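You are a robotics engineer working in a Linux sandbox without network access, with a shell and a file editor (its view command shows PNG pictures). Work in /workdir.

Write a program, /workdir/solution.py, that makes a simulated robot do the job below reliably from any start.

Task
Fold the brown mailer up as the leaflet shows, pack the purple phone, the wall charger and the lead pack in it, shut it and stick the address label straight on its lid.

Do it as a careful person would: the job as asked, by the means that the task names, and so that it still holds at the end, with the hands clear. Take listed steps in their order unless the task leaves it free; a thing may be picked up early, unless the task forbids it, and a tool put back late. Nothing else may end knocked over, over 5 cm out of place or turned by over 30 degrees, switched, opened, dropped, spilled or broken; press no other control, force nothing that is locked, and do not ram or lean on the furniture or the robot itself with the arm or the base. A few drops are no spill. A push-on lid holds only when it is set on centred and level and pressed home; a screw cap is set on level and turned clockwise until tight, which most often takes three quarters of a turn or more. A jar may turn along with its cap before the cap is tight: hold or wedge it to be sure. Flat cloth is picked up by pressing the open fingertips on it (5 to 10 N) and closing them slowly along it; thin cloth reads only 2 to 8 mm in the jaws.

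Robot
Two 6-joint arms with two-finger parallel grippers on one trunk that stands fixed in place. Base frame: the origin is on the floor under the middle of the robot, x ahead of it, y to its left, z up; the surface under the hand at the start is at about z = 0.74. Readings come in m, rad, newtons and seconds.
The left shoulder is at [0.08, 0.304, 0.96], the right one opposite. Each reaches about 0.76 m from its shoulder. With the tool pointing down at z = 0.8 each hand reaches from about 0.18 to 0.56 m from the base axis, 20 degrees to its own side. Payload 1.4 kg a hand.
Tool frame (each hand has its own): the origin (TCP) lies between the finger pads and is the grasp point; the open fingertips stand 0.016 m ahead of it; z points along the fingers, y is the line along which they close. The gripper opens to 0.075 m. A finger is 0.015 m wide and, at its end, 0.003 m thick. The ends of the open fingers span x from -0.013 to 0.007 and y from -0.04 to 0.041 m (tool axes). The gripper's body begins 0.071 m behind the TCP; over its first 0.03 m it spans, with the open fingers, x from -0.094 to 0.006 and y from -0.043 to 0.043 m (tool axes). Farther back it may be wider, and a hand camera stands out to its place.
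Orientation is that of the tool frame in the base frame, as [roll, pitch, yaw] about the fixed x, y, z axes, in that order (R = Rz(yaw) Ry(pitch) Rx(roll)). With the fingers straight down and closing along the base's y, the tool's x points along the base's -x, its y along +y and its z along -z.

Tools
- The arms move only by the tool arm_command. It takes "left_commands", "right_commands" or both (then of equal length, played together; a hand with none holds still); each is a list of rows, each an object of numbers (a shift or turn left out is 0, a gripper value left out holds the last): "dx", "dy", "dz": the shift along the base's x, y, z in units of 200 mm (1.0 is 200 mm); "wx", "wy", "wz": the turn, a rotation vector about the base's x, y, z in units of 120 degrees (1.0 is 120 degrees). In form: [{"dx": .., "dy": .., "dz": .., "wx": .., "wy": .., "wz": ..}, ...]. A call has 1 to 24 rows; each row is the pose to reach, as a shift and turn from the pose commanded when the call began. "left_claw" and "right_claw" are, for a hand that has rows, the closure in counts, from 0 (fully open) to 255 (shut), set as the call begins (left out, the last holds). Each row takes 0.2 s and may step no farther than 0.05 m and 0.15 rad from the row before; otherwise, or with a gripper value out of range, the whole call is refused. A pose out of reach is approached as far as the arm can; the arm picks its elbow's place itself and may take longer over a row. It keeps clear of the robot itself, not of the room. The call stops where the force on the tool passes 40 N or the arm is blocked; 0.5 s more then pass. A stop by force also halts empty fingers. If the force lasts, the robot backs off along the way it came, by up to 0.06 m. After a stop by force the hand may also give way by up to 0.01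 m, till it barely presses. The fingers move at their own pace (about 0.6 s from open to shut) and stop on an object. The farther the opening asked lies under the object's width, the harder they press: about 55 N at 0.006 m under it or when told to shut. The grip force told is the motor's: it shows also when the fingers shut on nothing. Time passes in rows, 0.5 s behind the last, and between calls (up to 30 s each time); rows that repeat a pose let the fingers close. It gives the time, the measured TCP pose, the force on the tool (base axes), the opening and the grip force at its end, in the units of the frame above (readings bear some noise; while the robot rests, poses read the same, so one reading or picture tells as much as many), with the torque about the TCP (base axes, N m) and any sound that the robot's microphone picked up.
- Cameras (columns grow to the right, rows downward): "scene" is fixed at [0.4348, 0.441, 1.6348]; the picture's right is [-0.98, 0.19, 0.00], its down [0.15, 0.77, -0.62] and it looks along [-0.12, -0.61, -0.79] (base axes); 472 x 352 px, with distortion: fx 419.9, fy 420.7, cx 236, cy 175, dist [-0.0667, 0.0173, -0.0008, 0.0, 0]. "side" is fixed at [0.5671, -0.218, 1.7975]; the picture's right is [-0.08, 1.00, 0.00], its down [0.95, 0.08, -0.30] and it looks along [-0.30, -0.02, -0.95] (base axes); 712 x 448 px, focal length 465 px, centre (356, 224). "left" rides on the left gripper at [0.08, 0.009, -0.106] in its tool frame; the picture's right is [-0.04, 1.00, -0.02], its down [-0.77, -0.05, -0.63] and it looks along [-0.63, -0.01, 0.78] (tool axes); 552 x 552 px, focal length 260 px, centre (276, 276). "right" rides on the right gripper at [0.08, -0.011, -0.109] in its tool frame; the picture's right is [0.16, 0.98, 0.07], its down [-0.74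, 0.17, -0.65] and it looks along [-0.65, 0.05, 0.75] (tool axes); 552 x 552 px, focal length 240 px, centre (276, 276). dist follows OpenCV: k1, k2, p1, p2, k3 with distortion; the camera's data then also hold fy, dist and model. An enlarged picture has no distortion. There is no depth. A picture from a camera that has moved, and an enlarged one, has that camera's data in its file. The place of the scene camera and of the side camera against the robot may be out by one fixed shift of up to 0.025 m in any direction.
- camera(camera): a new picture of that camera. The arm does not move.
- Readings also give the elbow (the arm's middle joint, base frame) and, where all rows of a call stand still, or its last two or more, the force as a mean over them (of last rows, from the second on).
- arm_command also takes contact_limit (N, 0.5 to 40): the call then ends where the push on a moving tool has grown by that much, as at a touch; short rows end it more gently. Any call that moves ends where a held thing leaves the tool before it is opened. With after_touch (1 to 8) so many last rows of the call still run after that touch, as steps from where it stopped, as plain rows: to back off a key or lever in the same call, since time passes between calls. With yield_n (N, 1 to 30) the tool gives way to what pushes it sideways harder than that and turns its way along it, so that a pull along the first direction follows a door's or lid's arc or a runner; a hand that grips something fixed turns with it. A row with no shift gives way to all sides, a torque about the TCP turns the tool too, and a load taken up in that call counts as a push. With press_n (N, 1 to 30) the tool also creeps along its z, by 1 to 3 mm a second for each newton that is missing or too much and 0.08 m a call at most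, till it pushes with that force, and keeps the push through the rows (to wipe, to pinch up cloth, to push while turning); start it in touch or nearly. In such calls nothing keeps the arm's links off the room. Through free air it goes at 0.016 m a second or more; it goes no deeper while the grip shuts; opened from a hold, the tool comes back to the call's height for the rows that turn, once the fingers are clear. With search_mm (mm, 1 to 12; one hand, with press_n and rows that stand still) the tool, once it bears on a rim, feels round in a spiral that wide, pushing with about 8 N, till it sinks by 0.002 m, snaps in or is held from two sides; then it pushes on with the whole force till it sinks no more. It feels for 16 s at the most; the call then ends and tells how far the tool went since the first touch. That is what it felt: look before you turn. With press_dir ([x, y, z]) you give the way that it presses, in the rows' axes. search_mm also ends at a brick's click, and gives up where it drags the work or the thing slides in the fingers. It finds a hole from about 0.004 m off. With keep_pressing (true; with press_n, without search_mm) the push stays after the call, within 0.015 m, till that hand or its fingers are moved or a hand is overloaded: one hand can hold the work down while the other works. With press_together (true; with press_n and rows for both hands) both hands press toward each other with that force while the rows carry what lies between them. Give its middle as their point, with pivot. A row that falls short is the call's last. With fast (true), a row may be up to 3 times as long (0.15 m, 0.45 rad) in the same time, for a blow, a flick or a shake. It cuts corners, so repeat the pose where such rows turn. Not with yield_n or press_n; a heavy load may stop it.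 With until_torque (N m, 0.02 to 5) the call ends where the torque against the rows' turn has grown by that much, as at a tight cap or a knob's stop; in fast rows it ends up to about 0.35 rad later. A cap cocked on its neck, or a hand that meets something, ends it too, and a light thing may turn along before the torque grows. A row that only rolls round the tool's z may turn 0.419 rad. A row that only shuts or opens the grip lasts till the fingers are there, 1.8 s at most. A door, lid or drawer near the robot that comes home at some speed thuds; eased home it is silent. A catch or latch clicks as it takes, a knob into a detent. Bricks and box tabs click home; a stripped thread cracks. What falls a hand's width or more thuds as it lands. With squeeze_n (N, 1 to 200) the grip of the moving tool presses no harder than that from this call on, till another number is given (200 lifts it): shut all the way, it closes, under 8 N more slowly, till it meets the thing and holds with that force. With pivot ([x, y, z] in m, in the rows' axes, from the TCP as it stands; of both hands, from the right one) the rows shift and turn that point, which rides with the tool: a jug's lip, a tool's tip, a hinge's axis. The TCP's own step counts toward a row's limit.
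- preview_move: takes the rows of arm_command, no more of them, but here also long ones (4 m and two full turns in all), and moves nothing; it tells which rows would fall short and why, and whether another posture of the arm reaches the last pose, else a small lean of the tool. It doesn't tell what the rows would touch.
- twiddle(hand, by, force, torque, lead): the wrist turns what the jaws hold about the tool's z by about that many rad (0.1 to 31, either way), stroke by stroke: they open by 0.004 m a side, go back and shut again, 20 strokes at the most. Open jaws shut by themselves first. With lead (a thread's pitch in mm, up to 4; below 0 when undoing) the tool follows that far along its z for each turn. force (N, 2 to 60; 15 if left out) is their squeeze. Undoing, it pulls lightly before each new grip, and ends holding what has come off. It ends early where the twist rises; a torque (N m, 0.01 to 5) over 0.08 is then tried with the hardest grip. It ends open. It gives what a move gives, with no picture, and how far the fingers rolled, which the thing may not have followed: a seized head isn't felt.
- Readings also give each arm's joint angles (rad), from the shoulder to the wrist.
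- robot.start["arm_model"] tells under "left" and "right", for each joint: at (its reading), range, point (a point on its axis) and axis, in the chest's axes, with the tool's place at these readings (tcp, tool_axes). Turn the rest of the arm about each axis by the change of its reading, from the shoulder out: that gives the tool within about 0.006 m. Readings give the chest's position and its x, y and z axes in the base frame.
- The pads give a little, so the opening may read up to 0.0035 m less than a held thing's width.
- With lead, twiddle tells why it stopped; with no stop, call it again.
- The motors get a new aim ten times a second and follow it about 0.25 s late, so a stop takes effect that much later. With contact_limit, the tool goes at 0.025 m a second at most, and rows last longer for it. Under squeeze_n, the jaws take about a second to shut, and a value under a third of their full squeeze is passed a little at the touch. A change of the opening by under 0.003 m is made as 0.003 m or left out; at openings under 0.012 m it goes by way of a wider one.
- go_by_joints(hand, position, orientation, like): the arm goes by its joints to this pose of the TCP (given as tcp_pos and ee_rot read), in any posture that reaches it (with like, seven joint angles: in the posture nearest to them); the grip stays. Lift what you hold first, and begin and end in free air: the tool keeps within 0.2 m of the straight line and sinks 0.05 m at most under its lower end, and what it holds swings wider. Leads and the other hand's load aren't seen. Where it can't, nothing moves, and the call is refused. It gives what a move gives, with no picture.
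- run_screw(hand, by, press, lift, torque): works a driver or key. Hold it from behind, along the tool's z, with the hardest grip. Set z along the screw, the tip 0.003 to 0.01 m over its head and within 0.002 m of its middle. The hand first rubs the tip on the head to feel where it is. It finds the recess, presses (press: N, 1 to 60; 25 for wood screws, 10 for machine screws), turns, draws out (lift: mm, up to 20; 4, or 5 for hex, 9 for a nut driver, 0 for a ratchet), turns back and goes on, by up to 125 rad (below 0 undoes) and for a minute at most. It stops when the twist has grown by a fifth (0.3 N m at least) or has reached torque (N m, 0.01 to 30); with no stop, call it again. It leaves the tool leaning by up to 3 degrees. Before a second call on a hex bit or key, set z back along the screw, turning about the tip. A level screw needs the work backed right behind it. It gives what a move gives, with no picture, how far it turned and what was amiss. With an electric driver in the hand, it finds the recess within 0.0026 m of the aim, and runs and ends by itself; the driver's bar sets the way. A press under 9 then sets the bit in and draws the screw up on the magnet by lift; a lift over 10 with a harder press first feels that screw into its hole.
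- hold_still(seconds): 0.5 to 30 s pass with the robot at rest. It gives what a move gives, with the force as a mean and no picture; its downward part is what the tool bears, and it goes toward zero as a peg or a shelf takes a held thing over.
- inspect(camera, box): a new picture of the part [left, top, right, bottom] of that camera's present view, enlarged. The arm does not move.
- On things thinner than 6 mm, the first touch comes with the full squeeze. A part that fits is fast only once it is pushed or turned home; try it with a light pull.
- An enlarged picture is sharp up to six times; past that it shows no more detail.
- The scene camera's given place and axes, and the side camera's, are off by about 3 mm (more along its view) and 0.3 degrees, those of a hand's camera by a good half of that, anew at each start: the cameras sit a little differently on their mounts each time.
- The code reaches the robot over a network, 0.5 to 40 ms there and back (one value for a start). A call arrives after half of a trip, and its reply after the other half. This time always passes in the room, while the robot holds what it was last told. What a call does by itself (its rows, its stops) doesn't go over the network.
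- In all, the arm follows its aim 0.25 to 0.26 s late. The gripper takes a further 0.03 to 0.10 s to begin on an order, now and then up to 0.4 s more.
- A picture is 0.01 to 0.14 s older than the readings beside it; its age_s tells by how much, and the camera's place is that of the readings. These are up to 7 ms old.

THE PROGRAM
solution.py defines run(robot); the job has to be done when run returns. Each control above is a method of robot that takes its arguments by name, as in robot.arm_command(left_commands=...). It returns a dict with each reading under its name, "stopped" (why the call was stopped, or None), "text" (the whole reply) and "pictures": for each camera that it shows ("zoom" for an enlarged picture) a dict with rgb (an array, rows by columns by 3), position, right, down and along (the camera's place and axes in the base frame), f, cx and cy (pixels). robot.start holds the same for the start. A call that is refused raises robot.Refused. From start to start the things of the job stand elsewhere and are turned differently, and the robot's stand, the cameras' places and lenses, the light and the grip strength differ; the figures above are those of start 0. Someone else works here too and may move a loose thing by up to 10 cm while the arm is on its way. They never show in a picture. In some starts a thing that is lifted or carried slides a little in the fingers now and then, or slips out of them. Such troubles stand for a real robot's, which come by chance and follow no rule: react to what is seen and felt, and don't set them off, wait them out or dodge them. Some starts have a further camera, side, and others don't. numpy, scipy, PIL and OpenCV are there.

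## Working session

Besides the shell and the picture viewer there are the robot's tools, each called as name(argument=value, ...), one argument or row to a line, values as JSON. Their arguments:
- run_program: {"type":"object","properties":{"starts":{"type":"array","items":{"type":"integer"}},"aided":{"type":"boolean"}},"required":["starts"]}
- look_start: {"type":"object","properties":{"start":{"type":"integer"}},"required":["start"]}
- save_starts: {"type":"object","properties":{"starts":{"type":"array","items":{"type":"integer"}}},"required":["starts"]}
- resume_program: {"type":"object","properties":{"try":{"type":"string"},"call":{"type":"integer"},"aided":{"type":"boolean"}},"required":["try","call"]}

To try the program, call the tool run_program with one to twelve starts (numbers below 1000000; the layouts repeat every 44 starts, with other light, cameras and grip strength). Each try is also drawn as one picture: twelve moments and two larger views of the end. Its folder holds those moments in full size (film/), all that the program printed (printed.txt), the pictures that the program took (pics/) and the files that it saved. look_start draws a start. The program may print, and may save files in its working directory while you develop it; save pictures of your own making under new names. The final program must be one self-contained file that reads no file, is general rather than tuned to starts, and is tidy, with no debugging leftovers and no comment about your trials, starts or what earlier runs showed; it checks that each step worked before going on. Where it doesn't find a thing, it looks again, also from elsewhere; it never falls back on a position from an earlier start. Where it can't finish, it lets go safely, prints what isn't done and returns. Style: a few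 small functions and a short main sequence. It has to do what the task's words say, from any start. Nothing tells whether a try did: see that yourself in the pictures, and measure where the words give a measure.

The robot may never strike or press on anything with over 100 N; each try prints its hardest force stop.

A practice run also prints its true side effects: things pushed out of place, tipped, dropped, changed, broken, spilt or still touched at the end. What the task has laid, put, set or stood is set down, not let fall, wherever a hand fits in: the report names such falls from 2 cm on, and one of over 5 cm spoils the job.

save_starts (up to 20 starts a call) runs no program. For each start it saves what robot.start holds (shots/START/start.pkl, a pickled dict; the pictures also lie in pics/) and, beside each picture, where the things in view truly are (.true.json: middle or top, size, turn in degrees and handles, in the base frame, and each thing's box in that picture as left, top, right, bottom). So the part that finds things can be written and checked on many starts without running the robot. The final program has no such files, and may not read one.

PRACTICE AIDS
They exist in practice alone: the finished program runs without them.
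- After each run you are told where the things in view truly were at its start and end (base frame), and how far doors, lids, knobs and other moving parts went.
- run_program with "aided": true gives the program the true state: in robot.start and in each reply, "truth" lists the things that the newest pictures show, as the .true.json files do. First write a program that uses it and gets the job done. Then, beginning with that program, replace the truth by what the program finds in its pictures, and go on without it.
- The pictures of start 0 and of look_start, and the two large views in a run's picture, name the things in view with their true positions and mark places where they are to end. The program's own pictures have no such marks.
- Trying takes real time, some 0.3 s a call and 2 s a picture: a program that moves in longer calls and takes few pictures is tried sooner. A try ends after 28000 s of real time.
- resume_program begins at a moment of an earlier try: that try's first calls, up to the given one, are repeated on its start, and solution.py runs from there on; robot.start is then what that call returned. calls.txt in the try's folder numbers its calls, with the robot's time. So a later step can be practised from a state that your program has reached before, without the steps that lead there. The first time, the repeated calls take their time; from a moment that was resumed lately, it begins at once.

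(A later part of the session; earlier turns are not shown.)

run_program(
  starts=[44,46,54,56],
  aided=true,
)

```text
start 44: the program ran to its end; ended at 418 s after 274 calls; force stops 0; side effects: owner charger was dropped, not set down; wall charger was let fall 25 cm into its place; picture: runs/092_start44/film.png
truly, at the start (base frame, m): brown mailer middle [0.249, -0.142, 0.749], turned -99.0 degrees; purple phone middle [0.326, 0.041, 0.758], turned -117.0 degrees; brown mailer inside top [0.253, -0.143, 0.75], turned -99.0 degrees; wall charger middle [0.565, -0.019, 0.756], turned 119.0 degrees; lead pack middle [0.619, -0.162, 0.756], turned 68.0 degrees; address label middle [0.164, -0.503, 0.823], turned -114.0 degrees; brown mailer right wall top middle [0.223, -0.295, 0.749], turned to -0.0 degrees (shut 90.0, open 0.0); brown mailer right outer wall middle [0.229, -0.263, 0.749], turned to -0.0 degrees (shut 90.0, open 0.0); brown mailer right inner wall middle [0.218, -0.328, 0.749], turned to -0.0 degrees (shut 90.0, open 0.0); brown mailer right back ear middle [0.314, -0.268, 0.749], turned to 0.0 degrees (shut 90.0, open 0.0); brown mailer right front ear middle [0.146, -0.24, 0.749], turned to -0.0 degrees (shut 90.0, open 0.0); brown mailer right lid wing middle [0.403, -0.275, 0.749], turned to 0.0 degrees (shut 90.0, open 0.0); brown mailer back wall middle [0.335, -0.156, 0.749], turned to 0.0 degrees (shut 90.0, open 0.0); label feeder middle [0.201, -0.519, 0.786], turned -114.0 degrees; brown mailer front wall middle [0.163, -0.128, 0.749], turned to -0.0 degrees (shut 90.0, open 0.0); brown mailer lid middle [0.419, -0.17, 0.749], turned to -0.0 degrees (shut 90.0, open 0.0)
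truly, at the end (base frame, m): brown mailer middle [0.221, -0.145, 0.749], turned -99.0 degrees; purple phone middle [0.342, -0.382, 0.756], turned 144.0 degrees; brown mailer inside top [0.225, -0.145, 0.75], turned -99.0 degrees; wall charger middle [0.284, -0.241, 0.758], turned 27.0 degrees; lead pack middle [0.63, -0.167, 0.756], turned 64.0 degrees; address label middle [0.164, -0.503, 0.823], turned -114.0 degrees; brown mailer right back ear middle [0.288, -0.27, 0.749], turned to -0.0 degrees (shut 90.0, open 0.0); brown mailer right outer wall middle [0.202, -0.265, 0.749], turned to -0.0 degrees (shut 90.0, open 0.0); brown mailer back wall middle [0.307, -0.158, 0.749], turned to 0.1 degrees (shut 90.0, open 0.0); brown mailer right wall top middle [0.197, -0.298, 0.749], turned to 0.1 degrees (shut 90.0, open 0.0); brown mailer right lid wing middle [0.377, -0.276, 0.749], turned to 0.0 degrees (shut 90.0, open 0.0); brown mailer right inner wall middle [0.192, -0.331, 0.749], turned to 0.1 degrees (shut 90.0, open 0.0); brown mailer lid middle [0.392, -0.171, 0.749], turned to -0.1 degrees (shut 90.0, open 0.0); brown mailer right front ear middle [0.119, -0.243, 0.749], turned to 0.0 degrees (shut 90.0, open 0.0); brown mailer front wall middle [0.135, -0.131, 0.749], turned to 0.0 degrees (shut 90.0, open 0.0); brown mailer tuck flap middle [0.473, -0.184, 0.749], turned to -0.0 degrees (shut 90.0, open 0.0)
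truly, parts that move: brown mailer right wall top turns from 90 (shut) to 0 (open) degrees: -0 at the start, -0 to 0.1 on the way, 0.1 at the end; brown mailer right outer wall turns from 90 (shut) to 0 (open) degrees: -0 at the start, -0 to -0 on the way, -0 at the end; brown mailer right inner wall turns from 90 (shut) to 0 (open) degrees: -0 at the start, -0 to 0.1 on the way, 0.1 at the end; brown mailer right back ear turns from 90 (shut) to 0 (open) degrees: 0 at the start, 0 to 0 on the way, -0 at the end; brown mailer right front ear turns from 90 (shut) to 0 (open) degrees: -0 at the start, -0 to -0 on the way, 0 at the end; brown mailer right lid wing turns from 90 (shut) to 0 (open) degrees: 0 at the start, 0 to 0 on the way, 0 at the end; brown mailer back wall turns from 90 (shut) to 0 (open) degrees: 0 at the start, 0 to 0.1 on the way, 0.1 at the end; brown mailer front wall turns from 90 (shut) to 0 (open) degrees: -0 at the start, -0 to -0 on the way, 0 at the end

start 46: the program ran to its end; ended at 722 s after 463 calls; force stops 1, the hardest at 41 N; side effects: none; picture: runs/092_start46/film.png
truly, at the start (base frame, m): brown mailer middle [0.379, -0.238, 0.739], turned 95.0 degrees; purple phone middle [0.589, -0.012, 0.745], turned -70.0 degrees; brown mailer inside top [0.375, -0.238, 0.74], turned 95.0 degrees; wall charger middle [0.444, 0.086, 0.746], turned -133.0 degrees; lead pack middle [0.618, 0.102, 0.746], turned 90.0 degrees; address label middle [0.372, -0.549, 0.813], turned -76.0 degrees; brown mailer back wall middle [0.292, -0.245, 0.739], turned to -0.0 degrees (shut 90.0, open 0.0); brown mailer lid middle [0.207, -0.252, 0.739], turned to -0.0 degrees (shut 90.0, open 0.0); brown mailer left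 back ear middle [0.303, -0.358, 0.739], turned to 0.0 degrees (shut 90.0, open 0.0); brown mailer left lid wing middle [0.214, -0.357, 0.739], turned to 0.0 degrees (shut 90.0, open 0.0); brown mailer left outer wall middle [0.389, -0.36, 0.739], turned to -0.0 degrees (shut 90.0, open 0.0); brown mailer right back ear middle [0.285, -0.132, 0.739], turned to 0.0 degrees (shut 90.0, open 0.0); brown mailer right lid wing middle [0.197, -0.146, 0.739], turned to 0.0 degrees (shut 90.0, open 0.0); brown mailer tuck flap middle [0.124, -0.258, 0.739], turned to -0.0 degrees (shut 90.0, open 0.0); brown mailer left wall top middle [0.391, -0.393, 0.739], turned to 0.0 degrees (shut 90.0, open 0.0); brown mailer right outer wall middle [0.37, -0.116, 0.739], turned to -0.0 degrees (shut 90.0, open 0.0)
truly, at the end (base frame, m): brown mailer middle [0.363, -0.028, 0.739], turned -81.0 degrees; purple phone middle [0.563, -0.433, 0.745], turned -155.0 degrees; brown mailer inside top [0.367, -0.027, 0.74], turned -81.0 degrees; wall charger middle [0.602, -0.32, 0.746], turned -128.0 degrees; lead pack middle [0.649, 0.132, 0.746], turned 167.0 degrees; address label middle [0.372, -0.549, 0.813], turned -76.0 degrees; brown mailer left inner wall middle [0.339, 0.119, 0.812], turned to 8.8 degrees (shut 90.0, open 0.0); brown mailer left lid wing middle [0.439, 0.092, 0.851], turned to 0.2 degrees (shut 90.0, open 0.0); brown mailer right front ear middle [0.323, -0.149, 0.768], turned to -1.0 degrees (shut 90.0, open 0.0); brown mailer left wall top middle [0.341, 0.111, 0.78], turned to 27.3 degrees (shut 90.0, open 0.0); brown mailer right lid wing middle [0.472, -0.117, 0.851], turned to 1.2 degrees (shut 90.0, open 0.0); brown mailer right inner wall middle [0.393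, -0.213, 0.741], turned to 1.2 degrees (shut 90.0, open 0.0); brown mailer right wall top middle [0.388, -0.181, 0.739], turned to 1.2 degrees (shut 90.0, open 0.0); brown mailer left outer wall middle [0.345, 0.086, 0.759], turned to 39.1 degrees (shut 90.0, open 0.0); brown mailer tuck flap middle [0.481, -0.009, 0.928], turned to 0.0 degrees (shut 90.0, open 0.0); brown mailer left front ear middle [0.315, 0.055, 0.77], turned to 89.1 degrees (shut 90.0, open 0.0)
truly, parts that move: brown mailer back wall turns from 90 (shut) to 0 (open) degrees: -0 at the start, -2.7 to 147 on the way, 71.3 at the end; brown mailer lid turns from 90 (shut) to 0 (open) degrees: -0 at the start, -0 to 1 on the way, 0.3 at the end; brown mailer left back ear turns from 90 (shut) to 0 (open) degrees: 0 at the start, -26.2 to 143.8 on the way, 82.1 at the end; brown mailer left lid wing turns from 90 (shut) to 0 (open) degrees: 0 at the start, 0 to 1 on the way, 0.2 at the end; brown mailer left outer wall turns from 90 (shut) to 0 (open) degrees: -0 at the start, -1.3 to 90.4 on the way, 39.1 at the end; brown mailer right back ear turns from 90 (shut) to 0 (open) degrees: 0 at the start, -3.4 to 0.9 on the way, -3.4 at the end; brown mailer right lid wing turns from 90 (shut) to 0 (open) degrees: 0 at the start, 0 to 1.3 on the way, 1.2 at the end; brown mailer tuck flap turns from 90 (shut) to 0 (open) degrees: -0 at the start, -0 to -0 on the way, 0 at the end

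start 54: the program ran to its end; ended at 672 s after 434 calls; force stops 0; side effects: none; picture: runs/092_start54/film.png
truly, at the start (base frame, m): brown mailer middle [0.32, 0.075, 0.744], turned -48.0 degrees; purple phone middle [0.35, 0.418, 0.751], turned 109.0 degrees; brown mailer inside top [0.323, 0.078, 0.745], turned -48.0 degrees; wall charger middle [0.212, 0.356, 0.751], turned -58.0 degrees; lead pack middle [0.545, 0.36, 0.751], turned -84.0 degrees; address label middle [0.38, -0.252, 0.818], turned -74.0 degrees; brown mailer front wall middle [0.256, 0.016, 0.744], turned to 0.0 degrees (shut 90.0, open 0.0); brown mailer right front ear middle [0.334, -0.066, 0.744], turned to -0.0 degrees (shut 90.0, open 0.0); brown mailer left front ear middle [0.181, 0.101, 0.744], turned to -0.0 degrees (shut 90.0, open 0.0); brown mailer left lid wing middle [0.378, 0.27, 0.744], turned to 0.0 degrees (shut 90.0, open 0.0); brown mailer right outer wall middle [0.403, -0.015, 0.744], turned to -0.0 degrees (shut 90.0, open 0.0); brown mailer left outer wall middle [0.238, 0.165, 0.744], turned to -0.0 degrees (shut 90.0, open 0.0); brown mailer left back ear middle [0.307, 0.216, 0.744], turned to 0.0 degrees (shut 90.0, open 0.0); brown mailer back wall middle [0.385, 0.134, 0.744], turned to -0.0 degrees (shut 90.0, open 0.0); brown mailer right wall top middle [0.425, -0.04, 0.744], turned to 0.0 degrees (shut 90.0, open 0.0); brown mailer left wall top middle [0.216, 0.19, 0.744], turned to 0.0 degrees (shut 90.0, open 0.0)
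truly, at the end (base frame, m): brown mailer middle [0.393, 0.064, 0.798], turned -93.0 degrees; purple phone middle [0.35, 0.418, 0.751], turned 109.0 degrees; brown mailer inside top [0.395, 0.064, 0.795], turned -93.0 degrees; wall charger middle [0.212, 0.356, 0.751], turned -58.0 degrees; lead pack middle [0.545, 0.36, 0.751], turned -84.0 degrees; address label middle [0.38, -0.252, 0.818], turned -74.0 degrees; brown mailer left front ear middle [0.418, 0.153, 0.839], turned to 86.4 degrees (shut 90.0, open 0.0); brown mailer left outer wall middle [0.421, 0.174, 0.804], turned to 49.6 degrees (shut 90.0, open 0.0); brown mailer front wall middle [0.407, 0.064, 0.863], turned to 85.5 degrees (shut 90.0, open 0.0); brown mailer left wall top middle [0.447, 0.193, 0.811], turned to 31.3 degrees (shut 90.0, open 0.0); brown mailer right inner wall middle [0.385, -0.124, 0.799], turned to 1.2 degrees (shut 90.0, open 0.0); brown mailer left inner wall middle [0.479, 0.191, 0.82], turned to 10.1 degrees (shut 90.0, open 0.0); label feeder middle [0.418, -0.241, 0.781], turned -74.0 degrees; brown mailer right front ear middle [0.4, -0.049, 0.863], turned to -1.2 degrees (shut 90.0, open 0.0); brown mailer right wall top middle [0.385, -0.091, 0.798], turned to 1.2 degrees (shut 90.0, open 0.0); brown mailer left back ear middle [0.441, 0.153, 0.769], turned to 83.8 degrees (shut 90.0, open 0.0)
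truly, parts that move: brown mailer front wall turns from 90 (shut) to 0 (open) degrees: 0 at the start, 0 to 147.3 on the way, 85.5 at the end; brown mailer right front ear turns from 90 (shut) to 0 (open) degrees: -0 at the start, -13.1 to -0 on the way, -1.2 at the end; brown mailer left front ear turns from 90 (shut) to 0 (open) degrees: -0 at the start, -13.1 to 151.5 on the way, 86.4 at the end; brown mailer left lid wing turns from 90 (shut) to 0 (open) degrees: 0 at the start, -12.6 to 1.1 on the way, 1.1 at the end; brown mailer right outer wall turns from 90 (shut) to 0 (open) degrees: -0 at the start, -0 to 2 on the way, 0.5 at the end; brown mailer left outer wall turns from 90 (shut) to 0 (open) degrees: -0 at the start, -0 to 90.4 on the way, 49.6 at the end; brown mailer left back ear turns from 90 (shut) to 0 (open) degrees: 0 at the start, -22.5 to 146.4 on the way, 83.8 at the end; brown mailer back wall turns from 90 (shut) to 0 (open) degrees: -0 at the start, -0.3 to 146.4 on the way, 74.7 at the end

start 56: the program ran to its end; ended at 353 s after 200 calls; force stops 0; side effects: none; picture: runs/092_start56/film.png
truly, at the start (base frame, m): brown mailer middle [0.284, -0.283, 0.749], turned -14.0 degrees; purple phone middle [0.332, 0.137, 0.756], turned 32.0 degrees; brown mailer inside top [0.285, -0.279, 0.75], turned -14.0 degrees; wall charger middle [0.44, 0.118, 0.756], turned -126.0 degrees; lead pack middle [0.549, 0.088, 0.756], turned -42.0 degrees; address label middle [0.398, -0.501, 0.823], turned -98.0 degrees; brown mailer right front ear middle [0.374, -0.393, 0.749], turned to -0.0 degrees (shut 90.0, open 0.0); brown mailer front wall middle [0.263, -0.368, 0.749], turned to 0.0 degrees (shut 90.0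, open 0.0); brown mailer right outer wall middle [0.403, -0.312, 0.749], turned to -0.0 degrees (shut 90.0, open 0.0); label feeder middle [0.438, -0.507, 0.786], turned -98.0 degrees; brown mailer right wall top middle [0.435, -0.32, 0.749], turned to 0.0 degrees (shut 90.0, open 0.0); brown mailer right inner wall middle [0.467, -0.328, 0.749], turned to 0.0 degrees (shut 90.0, open 0.0); brown mailer right back ear middle [0.414, -0.227, 0.749], turned to 0.0 degrees (shut 90.0, open 0.0); brown mailer back wall middle [0.305, -0.199, 0.749], turned to -0.0 degrees (shut 90.0, open 0.0); brown mailer left front ear middle [0.154, -0.339, 0.749], turned to -0.0 degrees (shut 90.0, open 0.0); brown mailer left outer wall middle [0.166, -0.254, 0.749], turned to -0.0 degrees (shut 90.0, open 0.0)
truly, at the end (base frame, m): brown mailer middle [0.284, -0.283, 0.749], turned -14.0 degrees; purple phone middle [0.332, 0.137, 0.756], turned 32.0 degrees; brown mailer inside top [0.285, -0.279, 0.75], turned -14.0 degrees; wall charger middle [0.44, 0.118, 0.756], turned -126.0 degrees; lead pack middle [0.549, 0.088, 0.756], turned -42.0 degrees; address label middle [0.398, -0.501, 0.823], turned -98.0 degrees; brown mailer back wall middle [0.305, -0.199, 0.749], turned to -0.0 degrees (shut 90.0, open 0.0); brown mailer front wall middle [0.263, -0.368, 0.749], turned to 0.0 degrees (shut 90.0, open 0.0); brown mailer left outer wall middle [0.166, -0.254, 0.749], turned to -0.0 degrees (shut 90.0, open 0.0); brown mailer left back ear middle [0.194, -0.174, 0.749], turned to 0.0 degrees (shut 90.0, open 0.0); brown mailer right back ear middle [0.414, -0.227, 0.749], turned to 0.0 degrees (shut 90.0, open 0.0); brown mailer right outer wall middle [0.403, -0.312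, 0.749], turned to -0.0 degrees (shut 90.0, open 0.0); brown mailer lid middle [0.325, -0.115, 0.749], turned to -0.0 degrees (shut 90.0, open 0.0); brown mailer right wall top middle [0.435, -0.32, 0.749], turned to 0.0 degrees (shut 90.0, open 0.0); brown mailer left front ear middle [0.154, -0.339, 0.749], turned to -0.0 degrees (shut 90.0, open 0.0); brown mailer right front ear middle [0.374, -0.393, 0.749], turned to -0.0 degrees (shut 90.0, open 0.0)
truly, parts that move: brown mailer right front ear turns from 90 (shut) to 0 (open) degrees: -0 at the start, -0 to -0 on the way, -0 at the end; brown mailer front wall turns from 90 (shut) to 0 (open) degrees: 0 at the start, 0 to 0 on the way, 0 at the end; brown mailer right outer wall turns from 90 (shut) to 0 (open) degrees: -0 at the start, -0 to -0 on the way, -0 at the end; brown mailer right wall top turns from 90 (shut) to 0 (open) degrees: 0 at the start, 0 to 0 on the way, 0 at the end; brown mailer right inner wall turns from 90 (shut) to 0 (open) degrees: 0 at the start, 0 to 0 on the way, 0 at the end; brown mailer right back ear turns from 90 (shut) to 0 (open) degrees: 0 at the start, 0 to 0 on the way, 0 at the end; brown mailer back wall turns from 90 (shut) to 0 (open) degrees: -0 at the start, -0 to -0 on the way, -0 at the end; brown mailer left front ear turns from 90 (shut) to 0 (open) degrees: -0 at the start, -0 to -0 on the way, -0 at the end
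```

```bash
cd /workdir; ./last | uniq
```

```text
## 092_start44: prep#103 raise_fron#242 raise_fron#258 JOBS#274 
TROUBLE in calibrate_on_blank 44 Trouble: the arms could not be calibrated
  ! reach: row 1 (row 1: the arm would meet the robot's body; short by 0.008 m and 0.017 rad)
TROUBLE in raise_front_wall 154 Trouble: a pose was out of reach
TROUBLE in raise_front_wall 233 Trouble: the lead pack could not be put aside
  ! reach: row 13 (row 13: the arm would meet the robot's body; short by 0.007 m and 0.035 rad)
  ! heard: thud
TROUBLE in raise_back_wall 249 Trouble: a pose was out of reach
  ! reach: row 14 (row 14: the arm would meet the robot's body; short by 0.013 m and 0.087 rad)
  ! stopped in row 14 (right hand): the arm was blocked (arm near the robot's body); the commanded pose is now the measured one
TROUBLE in raise_back_wall 265 Trouble: stopped in row 14 (right hand): the arm was blocked (arm near the robot's body); the commanded pose is now the
GAVE UP folding the mailer
END t418 phone 215 157 7 -117 | pack -42 407 7 163 | charg 85 77 9 126 | label 363 -0 74 -15 | 0 0 -0 -0 0 0 -0 0 0 0 -0 0 0 -0 0 0
## 092_start46: prep#105 raise_fron#314 raise_back#354 raise_fron#409 JOBS#463 
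TROUBLE in calibrate_on_blank 44 Trouble: the arms could not be calibrated
  ! stopped in row 20 (right hand): the force on the tool passed its limit at 41 N (the readings are from after the stop); the command
TROUBLE in raise_front_wall 177 Trouble: stopped in row 20 (right hand): the force on the tool passed its limit at 41 N (the readings are from after t
Trouble: the mailer was lost from sight
TROUBLE in fold_left_side 401 Trouble: the right hand is 11 mm short of its goal
TROUBLE in raise_back_wall 451 Trouble: the left hand is 7 mm short of its goal
GAVE UP folding the mailer
END t722 phone 431 134 6 -74 | pack -113 308 7 -112 | charg 326 190 7 -47 | label 516 -73 74 5 | 85 71 0 0 -1 89 -3 82 1 0 0 39 1 27 1 9
## 092_start54: prep#104 raise_fron#222 raise_back#267 raise_fron#327 raise_back#327 raise_fron#375 JOBS#434 
TROUBLE in calibrate_on_blank 44 Trouble: the arms could not be calibrated
TROUBLE in fold_left_side 319 Trouble: the right hand is 16 mm short of its goal
NEAR 341 fold_left/hold8 -13
NEAR 342 fold_left/hold9 -4
NEAR 343 fold_left/hold12 2
TROUBLE in fold_left_side 367 Trouble: the right hand is 8 mm short of its goal
NEAR 389 raise_bac/hold8 -11
NEAR 390 raise_bac/hold9 -4
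NEAR 391 raise_bac/hold12 0
TROUBLE in raise_back_wall 412 Trouble: the mailer was lost from sight
Trouble: the mailer was lost from sight
GAVE UP folding the mailer
END t672 phone -351 -61 -47 -158 | pack -304 136 -47 9 | charg -282 -196 -47 35 | label 316 4 20 19 | 86 75 -1 0 -1 86 0 84 1 1 0 50 1 31 1 10
## 092_start56: JOBS#200 
TROUBLE in calibrate_on_blank 45 Trouble: the arms could not be calibrated
TROUBLE in calibrate_on_blank 96 Trouble: the arms could not be calibrated
TROUBLE in calibrate_on_blank 145 Trouble: the arms could not be calibrated
TROUBLE in calibrate_on_blank 194 Trouble: the arms could not be calibrated
GAVE UP finding the things
END t353 phone -55 419 7 46 | pack 167 424 7 -28 | charg 54 427 7 -112 | label 163 -184 74 -84 | 0 -0 -0 -0 -0 -0 0 0 0 0 -0 -0 0 -0 0 -0
```

```bash
cd /workdir && ls && wc -l src/* && cat do && cat show && cat last
```

```text
build
dev
do
last
pics
pics.sh
py
runs
shots
show
solution.py
src
start0
steps
  104 src/1_geometry.py
  294 src/2_arms.py
  115 src/3_cameras.py
  208 src/4_mailer.py
  126 src/5_survey.py
  185 src/6_bench.py
  117 src/7_poses.py
   84 src/8_planning.py
  211 src/90_things.py
  217 src/91_walls.py
  168 src/92_lid.py
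   52 src/93_main.py
 1881 total
#!/bin/bash
# usage: ./do "step;step args" [quiet]   builds and makes solution.py a runner of these steps
/workdir/build
cat > /workdir/solution.py <<F
import sys;sys.path.insert(0,'/workdir/dev')
import harness
def run(robot):
    harness.G.cheat=$([ -z "$2" ] && echo False || echo True)
    harness.G.peek="$3".split()
    harness.steps(robot,"""$1""")
F
#!/usr/bin/env python3
import sys,re,glob
s=''.join(open(f).read() for f in sorted(glob.glob('/workdir/src/*.py')))
for n in sys.argv[1:]:
    for m in re.finditer(r'^( *)def %s\(.*\n(?:\n*\1 .*\n)+'%n,s,re.M):print(m.group())
#!/bin/bash
# usage: ./last            summary of the newest run(s);  ./last START FROM TO [runno]  all lines of calls FROM..TO
n=$(ls -d /workdir/runs/* | tail -1 | sed 's/_start.*//'); [ -n "$4" ] && n=/workdir/runs/$4
if [ -z "$1" ]; then for d in ${n}_*; do echo "## ${d##*/}: $(grep '^==' $d/log.txt | awk '{printf "%s%s ",substr($3,1,10),$2}' | sed 's/calibrate_.*plan_spots/prep/')"; grep -vE '^(#|==|cal|resumed)|left the tool|stops so far|heard: click|^MOVED' $d/log.txt | cut -c1-150; grep CHEAT $d/log.txt|cut -c1-150; done
else awk -v a=$2 -v b=$3 '/^#/{c=substr($1,2)+0} c>=a&&c<=b' ${n}_start$1*/log.txt | grep -v ' moved [pwl]' | sed -E 's,^(#[0-9]+) [a-z_]*/,\1 ,; s/ +/ /g; s/; the commanded pose.*//' | cut -c1-170; fi
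```

```bash
cd /workdir && cat src/1_geometry.py src/2_arms.py
```

```text
"""Folds the mailer, packs the three things, shuts the lid and sticks the label on.

Lengths are in mm, forces in N, joint angles in rad and all other angles in degrees.
"""
import re
from contextlib import suppress
from itertools import product

import cv2
import numpy as np
from scipy.optimize import least_squares
from scipy.spatial import cKDTree
from scipy.spatial.transform import Rotation


class Trouble(Exception):
    """A step did not work."""


# ---------------------------------------------------------------- geometry

X_AXIS, Y_AXIS, UP = np.eye(3)
inv = np.linalg.inv
norm = np.linalg.norm
rad = np.radians


def sin(degrees):
    return np.sin(rad(degrees))


def cos(degrees):
    return np.cos(rad(degrees))


def unit(v):
    return np.asarray(v, float) / (norm(v, axis=-1, keepdims=True) + 1e-12)


def dot(a, b):
    return (a * b).sum(-1)


def rot(v):
    return cv2.Rodrigues(np.asarray(v, float))[0]


def rotvec(R):
    return Rotation.from_matrix(R).as_rotvec()


def frame(R, p=(0, 0, 0)):
    M = np.eye(4)
    M[:3, :3], M[:3, 3] = R, p
    return M


def shift(x=0.0, y=0.0, z=0.0):
    return frame(np.eye(3), (x, y, z))


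def turn(axis, degrees, about=(0, 0, 0)):
    R = rot(unit(axis) * rad(degrees))
    return frame(R, np.asarray(about) - R @ about)


def nudge(v):
    """The pose made of a shift and a rotation vector."""
    return frame(rot(v[3:]), v[:3])


def offset(A, B):
    """Shift and rotation vector that lead from pose A to pose B."""
    return np.r_[B[:3, 3] - A[:3, 3], rotvec(B[:3, :3] @ A[:3, :3].T)]


def apart(A, B, lever=150):
    """How far two poses differ, with their turn counted at the end of a lever."""
    return norm(offset(A, B) * np.repeat([1, lever], 3))


def between(A, B, t):
    step = offset(A, B) * t
    return frame(rot(step[3:]) @ A[:3, :3], A[:3, 3] + step[:3])


def apply(M, points):
    return np.asarray(points, float) @ M[:3, :3].T + M[:3, 3]


def yaw(M):
    return np.degrees(np.arctan2(M[1, 0], M[0, 0]))


def grid(*axes):
    return np.stack(np.meshgrid(*axes, indexing="ij"), -1)


def sample(image, pixels):
    """An image's values at (column, row) positions; zero outside it."""
    flat = np.float32(pixels).reshape(len(pixels), -1, 2)
    return cv2.remap(image, flat, None, cv2.INTER_LINEAR).reshape(pixels.shape[:-1] + image.shape[2:])


# ---------------------------------------------------------------- arms

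JOINTS = [0, 1, 3, 4, 5, 6]
TIP = shift(z=16)
STIFFNESS = np.array([80, 80, 80, 10, 10, 10.0])
FRICTION = np.array([7, 4, 6, 9, 10, 10]) * 1e-3
FRICTION_PER_NM = np.array([0, 1.85, 2, 10, 8, 0]) * 1e-3
DROOP = np.array([0, -3, -3, 0, 0, 0]) * 1e-3
FLEX = np.array([0, 1, 1, 5, 1, 0]) * 1e-3
BACKLASH = np.array([4, 1.2, 0.5, 0.9, 1.1, 1.2]) * 1e-3
LINK_MASS = np.array([1.4, 1.0, 0.45, 0.4, 0.7])
PACE = np.array([1.6, 1.6, 1.2, 1, 1, 0.8])
NO_PUSH, NO_LOAD = np.zeros(3), np.zeros((0, 4))
# The hand as balls: x, y, z, radius.
FINGER = np.array([(x, r - 2, -h, r) for h, r, xs in ((3, 4, [0]), (20, 6, [0, -20]), (40, 8, [0, -20, -38]),
                                                      (66, 11, [-3, -28, -55, -82])) for x in xs])
PALM = np.array([(x, y, -89, 13) for x in (-84, -56, -28, -2) for y in (-35, 0, 35)]
                + [(-44, 0, z, 31) for z in (-120, -150, -182)]
                + [(10, 0, -122, 9), (45, 0, -122, 9), (84, 0, -126, 20)])


class Arm:
    """One arm. Poses are those of the point between the fingertips."""

    def __init__(self, start, name):
        model = start["arm_model"][name]
        chest = np.array(start["chest position"])
        self.name = name
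        self.side = 1 if name == "right" else -1
        self.zero = np.array(model["at"])[JOINTS]
        self.low, self.high = np.array(model["range"])[JOINTS].T
        self.points = (np.array(model["point"])[JOINTS] + chest) * 1e3
        self.axes = unit(np.array(model["axis"])[JOINTS])
        axes = Rotation.from_matrix(np.array(model["tool_axes"]).T).as_matrix()
        self.tool = frame(axes, (np.array(model["tcp"]) + chest) * 1e3) @ TIP
        self.offsets, self.mount = np.zeros(6), np.eye(4)
        self.read(start)
        self.sent, self.adrift = self.tcp, False
        self.aim = self.wanted = self.q
        self.way, self.push = np.zeros(6), NO_PUSH
        self.load, self.source = NO_LOAD, None

    def read(self, reply):
        R = Rotation.from_euler("xyz", reply[self.name + "_ee_rot"]).as_matrix()
        self.locate(frame(R, np.array(reply[self.name + "_tcp_pos"]) * 1e3))
        self.gap = reply[self.name + "_finger_gap"] * 1e3
        self.squeeze = reply[self.name + "_grasp_force"]

    def locate(self, tcp):
        self.tcp, self.q = tcp, self.inverse(tcp @ TIP)[0]

    def chain(self, q):
        """The tip's pose by the joint angles, with each joint's axis and a point on it."""
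        R, p, axes, points = np.eye(3), np.zeros(3), [], []
        for axis, point, angle in zip(self.axes, self.points, q - self.zero):
            axes.append(R @ axis)
            points.append(R @ point + p)
            R = R @ rot(axis * angle)
            p = points[-1] - R @ point
        return frame(R, p) @ self.tool, np.array(axes), np.array(points)

    def inverse(self, pose):
        """Joint angles for a tip pose, with the elbow up, and by how much it is out of reach."""
        wrist = apply(pose, (-44, 0, -182.3)) - (60, -300.1 * self.side, 960)
        heading = np.arctan2(wrist[1], wrist[0])
        axes = rot(-heading * UP) @ pose[:3, :3]
        pitch, swivel = np.arctan2(axes[0, 2], axes[2, 2]) % (2 * np.pi), -np.arcsin(np.clip(axes[1, 2], -1, 1))
        roll = (rot(pitch * Y_AXIS) @ rot(swivel * X_AXIS)).T @ axes[:, 0]
        out, up = norm(wrist[:2]) - 20 - 74 * np.sin(pitch), wrist[2] - 74 * np.cos(pitch)
        span = np.clip(np.hypot(out, up), 20, 510)
        elbow = np.arccos((span ** 2 - 264 ** 2 - 252.3 ** 2) / (2 * 264 * 252.3))
        shoulder = np.arctan2(out, up) - np.arctan2(252.3 * np.sin(elbow), 264 + 252.3 * np.cos(elbow))
        elbow += 0.2404
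        q = (self.side * heading, shoulder, elbow, pitch - shoulder - elbow,
             np.pi / 2 + self.side * swivel, self.side * np.arctan2(roll[1], roll[0]))
        return np.array(q), np.hypot(out, up) - 510

    def levers(self, q):
        """Torque on each joint for a force at the tip."""
        M, axes, points = self.chain(q)
        return np.cross(axes, M[:3, 3] - points) * 1e-3

    def weight(self, q):
        """Torque of the arm's own weight on each joint."""
        M, axes, p = self.chain(q)
        centres = np.array([*(p[1:4] + p[2:5]) / 2, p[5], apply(M, (-44, 0, -116))])
        borne = np.triu(np.tile(LINK_MASS, (6, 1)), -1)
        moments = borne @ centres - borne.sum(1)[:, None] * p
        return 9.81e-3 * (moments[:, 0] * axes[:, 1] - moments[:, 1] * axes[:, 0])

    def sag(self, q, way=0):
        """What load and play add to the motors' angles."""
        return FLEX * self.weight(q) - BACKLASH * way

    @property
    def links(self):
        return self.q + self.sag(self.q, np.clip((self.aim - self.q) / 0.008, -1, 1))

    def forward(self, links):
        return self.mount @ self.chain(links + self.offsets)[0]

    @property
    def pose(self):
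        return self.forward(self.links)

    @property
    def goal(self):
        return self.forward(self.wanted + self.sag(self.wanted))

    @property
    def force(self):
        """What the fingertips press with, by how far the joints fall short."""
        scale = 1 / (STIFFNESS * (FRICTION + FRICTION_PER_NM * np.abs(self.weight(self.q))))
        torque = STIFFNESS * (self.wanted - self.q)
        return self.push + np.linalg.lstsq(self.levers(self.q) * scale[:, None], torque * scale, rcond=None)[0]

    def solve(self, goal):
        """Motor angles for a true pose, and about how many mm of reach are to spare."""
        q, miss = self.inverse(inv(self.mount) @ goal)
        q = q - self.offsets - self.sag(q)
        return q, min(-miss, 200 * np.minimum(q - self.low, self.high - q).min())

    def posture(self, goal):
        q, spare = self.solve(goal)
        if spare < -6:
            raise Trouble(f"the {self.name} hand is {-spare:.0f} mm short of its goal")
        return q

    def balls(self, q, gap):
        """Centres and radii of balls that fill the hand and the arm."""
        M, _, p = self.chain(q + self.offsets)
        finger = FINGER + (0, gap / 2, 0, 0)
        parts = np.vstack([finger, finger * (1, -1, 1, 1), PALM, self.load])
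        centres = np.vstack([apply(M, parts[:, :3]), p[4], np.linspace(p[3], p[2], 6), np.linspace(p[2], p[1], 6)[1:4]])
        return apply(self.mount, centres), np.r_[parts[:, 3], 42, 42, 32, 32, 36, 45, 50, 40, 36, 36]

    def command(self, q, push):
        """The TCP pose to send so that the soft, sticky joints come to q and press with push."""
        levers = self.levers(q)
        torque = levers @ push
        self.way = np.clip(self.way + (q - self.wanted) / 0.002 + levers @ (push - self.push) / 0.2, -1, 1)
        band = FRICTION + FRICTION_PER_NM * np.abs(self.weight(q) - torque) + BACKLASH
        aim = q + 0.9 * band * self.way + DROOP + torque / STIFFNESS
        self.wanted, self.push = q, push
        self.aim = np.clip(aim, self.low + 0.005, self.high - 0.005)
        return self.chain(self.aim)[0] @ inv(TIP)


def hand(point, camera, lean=0.0, toward=0.0):
    """Fingers down at a point, the camera's side at one azimuth, the wrist leaning toward another."""
    return shift(*point) @ turn((-sin(toward), cos(toward), 0), lean) @ turn(UP, camera) @ turn(X_AXIS, 180)


def down(newtons):
    return -newtons * UP


def off_body(points):
    """Distance from the beam that carries the arms, or from the post on it."""
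    beam = norm(np.maximum(np.abs(points - (0, 0, 820)) - (145, 440, 30), 0), axis=1)
    return np.minimum(beam, norm(points[:, :2] + (60, 0), axis=1) - 70)


def curve(start, end, bows, step):
    """Joint angles along a smooth path that bows away from the straight one."""
    knots = np.linspace(start, end, 4) + np.vstack([np.zeros(6), bows, np.zeros(6)])
    count = 4 + int(norm(np.diff(knots, axis=0) * PACE, axis=1).sum() / step)
    t = (1 - np.cos(np.pi * np.arange(1, count + 1) / count)) / 2
    return np.array([(1 - t) ** 3, 3 * t * (1 - t) ** 2, 3 * t * t * (1 - t), t ** 3]).T @ knots


def way_out(arm, clearance):
    """Joint angles along the short straight way that best backs a hand off what it is close to."""
    ends = [arm.solve(shift(*35 * unit(np.array(way))) @ arm.goal)[0] for way in product((-1, 0, 1), repeat=3) if any(way)]
    return max((np.linspace(arm.wanted, end, 4) for end in ends), key=lambda path: sum(map(clearance, path)))


class Rig:
    """Both arms, moved along joint paths."""

    def __init__(self, robot):
        self.robot = robot
        self.left, self.right = self.arms = [Arm(robot.start, name) for name in ("left", "right")]
        self.table = 740.0
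        self.clicks = 0

    def arm(self, side):
        return self.arms[side > 0]

    def take(self, reply):
        self.clicks += reply["text"].count("click")
        for arm in self.arms:
            arm.read(reply)

    def restate(self, arm):
        """Sends the commanded pose outright: rows only count from the last one, which a stop changes."""
        angles = Rotation.from_matrix(arm.sent[:3, :3]).as_euler("xyz")
        self.take(self.robot.go_by_joints(hand=arm.name, position=list(arm.sent[:3, 3] / 1e3),
                                          orientation=list(angles), like=list(np.insert(arm.aim, 2, 0))))
        arm.adrift = False

    def play(self, paths, settle=1, gap=None, **options):
        """Runs, for each arm, a list of (joint angles, push); the fingers go to the gap as it begins."""
        count = max(map(len, paths.values())) + settle
        for arm in paths:
            if gap is not None:
                options[arm.name + "_claw"] = int(round(255 * (1 - min(gap, 75) / 75)))
            if not arm.push.any():
                arm.way = np.clip(arm.way + (arm.wanted - arm.q) / 0.002, -1, 1)
        first, stops = 0, 0
        while first < count:
            rows = range(first, min(first + 24, count))
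            for arm, path in paths.items():
                poses = [arm.command(*path[min(i, len(path) - 1)]) for i in rows]
                steps = [offset(arm.sent, pose) / np.repeat([200, rad(120)], 3) for pose in poses]
                options[arm.name + "_commands"] = [dict(zip("dx dy dz wx wy wz".split(), s.tolist())) for s in steps]
                arm.sent = poses[-1]
            reply = self.robot.arm_command(fast=True, **options)
            self.take(reply)
            first = rows.stop
            if reply["stopped"] or "out of reach" in reply["text"]:
                for arm in self.arms if "now the measured one" in reply["text"] else list(paths):
                    arm.sent, arm.adrift = arm.tcp, True
                    paths.setdefault(arm, [(arm.wanted, arm.push)])
                stops += 1
                slipped = re.search(r"row (\d+).*left the tool", reply["stopped"] or "")
                if stops > 2 or not slipped:
                    for arm in paths:
                        arm.wanted, arm.aim, arm.push = arm.q, arm.q, NO_PUSH
                    raise Trouble(reply["stopped"] or "a pose was out of reach")
                first = rows.start + int(slipped.group(1)) - 1

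    def move(self, routes, speed=80.0, settle=1, **options):
        """Straight lines through poses, or (pose, push) pairs; the arms keep in step."""
        paths = {arm: [] for arm in routes}
        last = {arm: (arm.goal, arm.push) for arm in routes}
        for i in range(max(map(len, routes.values()))):
            stops = {arm: route[min(i, len(route) - 1)] for arm, route in routes.items()}
            stops = {arm: stop if isinstance(stop, tuple) else (stop, NO_PUSH) for arm, stop in stops.items()}
            count = 1
            for arm, (pose, push) in stops.items():
                way = offset(last[arm][0], pose)
                count = max(count, norm(way[:3]) / (0.2 * speed), norm(way[3:]) / 0.15, norm(push - last[arm][1]) / 3)
            for (arm, (pose, push)), t in product(stops.items(), np.linspace(0, 1, int(np.ceil(count)) + 1)[1:]):
                paths[arm].append((arm.posture(between(last[arm][0], pose, t)), last[arm][1] * (1 - t) + push * t))
            last = stops
        self.play(paths, settle, **options)

    def grip(self, gap, *arms, settle=2, **options):
        self.play({arm: [(arm.wanted, arm.push)] for arm in arms}, settle, gap, **options)

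    def room(self, arm, gap, obstacles):
        """A function that tells by how much a posture stays clear of everything."""
        things = cKDTree(obstacles)
        other = self.arm(-arm.side)
        others, widths = other.balls(other.q, other.gap)

        def clearance(q):
            if (q < arm.low - 0.04).any() or (q > arm.high + 0.04).any():
                return -100
            centres, radii = arm.balls(q, gap)
            arms = (norm(centres[:, None] - others, axis=2) - widths).min(1) - 15
            free = [things.query(centres)[0], centres[:, 2] - self.table, off_body(centres) - 20, arms]
            shoulder = norm(centres[:-9] - arm.points[1], axis=1) - radii[:-9] - 85
            return min((np.min(free, 0) - radii).min(), shoulder.min())
        return clearance

    def swing(self, arm, goal, obstacles, gap=None):
        """Through free air, by the joints and round whatever is in the way."""
        if arm.adrift:
            with suppress(self.robot.Refused):
                self.restate(arm)
        clearance = self.room(arm, max(arm.gap, gap or 0), obstacles)
        lead = way_out(arm, clearance) if clearance(arm.wanted) < 18 else [arm.wanted]
        start, end = lead[-1], arm.posture(goal)
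        ends = np.array([clearance(start), clearance(end)]) - 2
        random, least = np.random.default_rng(0), np.inf
        for spread in np.linspace(0, 1, 150):
            bows = spread * (random.normal(0, 0.8, (2, 6)) / PACE + (0, -0.5, -0.3, 0, 0, 0))
            path = curve(start, end, bows, 0.07)
            needed = np.minimum((ends + 40 * norm((path[:, None] - (start, end)) * PACE, axis=2)).min(1), 30)
            lack = max(need - clearance(q) for q, need in zip(path, needed))
            if lack < least:
                least, best = lack, bows
            if least <= 10 * spread:
                break
        if least > 25:
            raise Trouble(f"the {arm.name} arm finds no free way")
        cramped = len(lead) > 1 and gap is not None and abs(gap - arm.gap) > 2
        self.play({arm: [(q, NO_PUSH) for q in (*lead[1:], *curve(start, end, best, 0.17))]}, 2, None if cramped else gap)
        if cramped:
            self.grip(gap, arm, settle=1)
```

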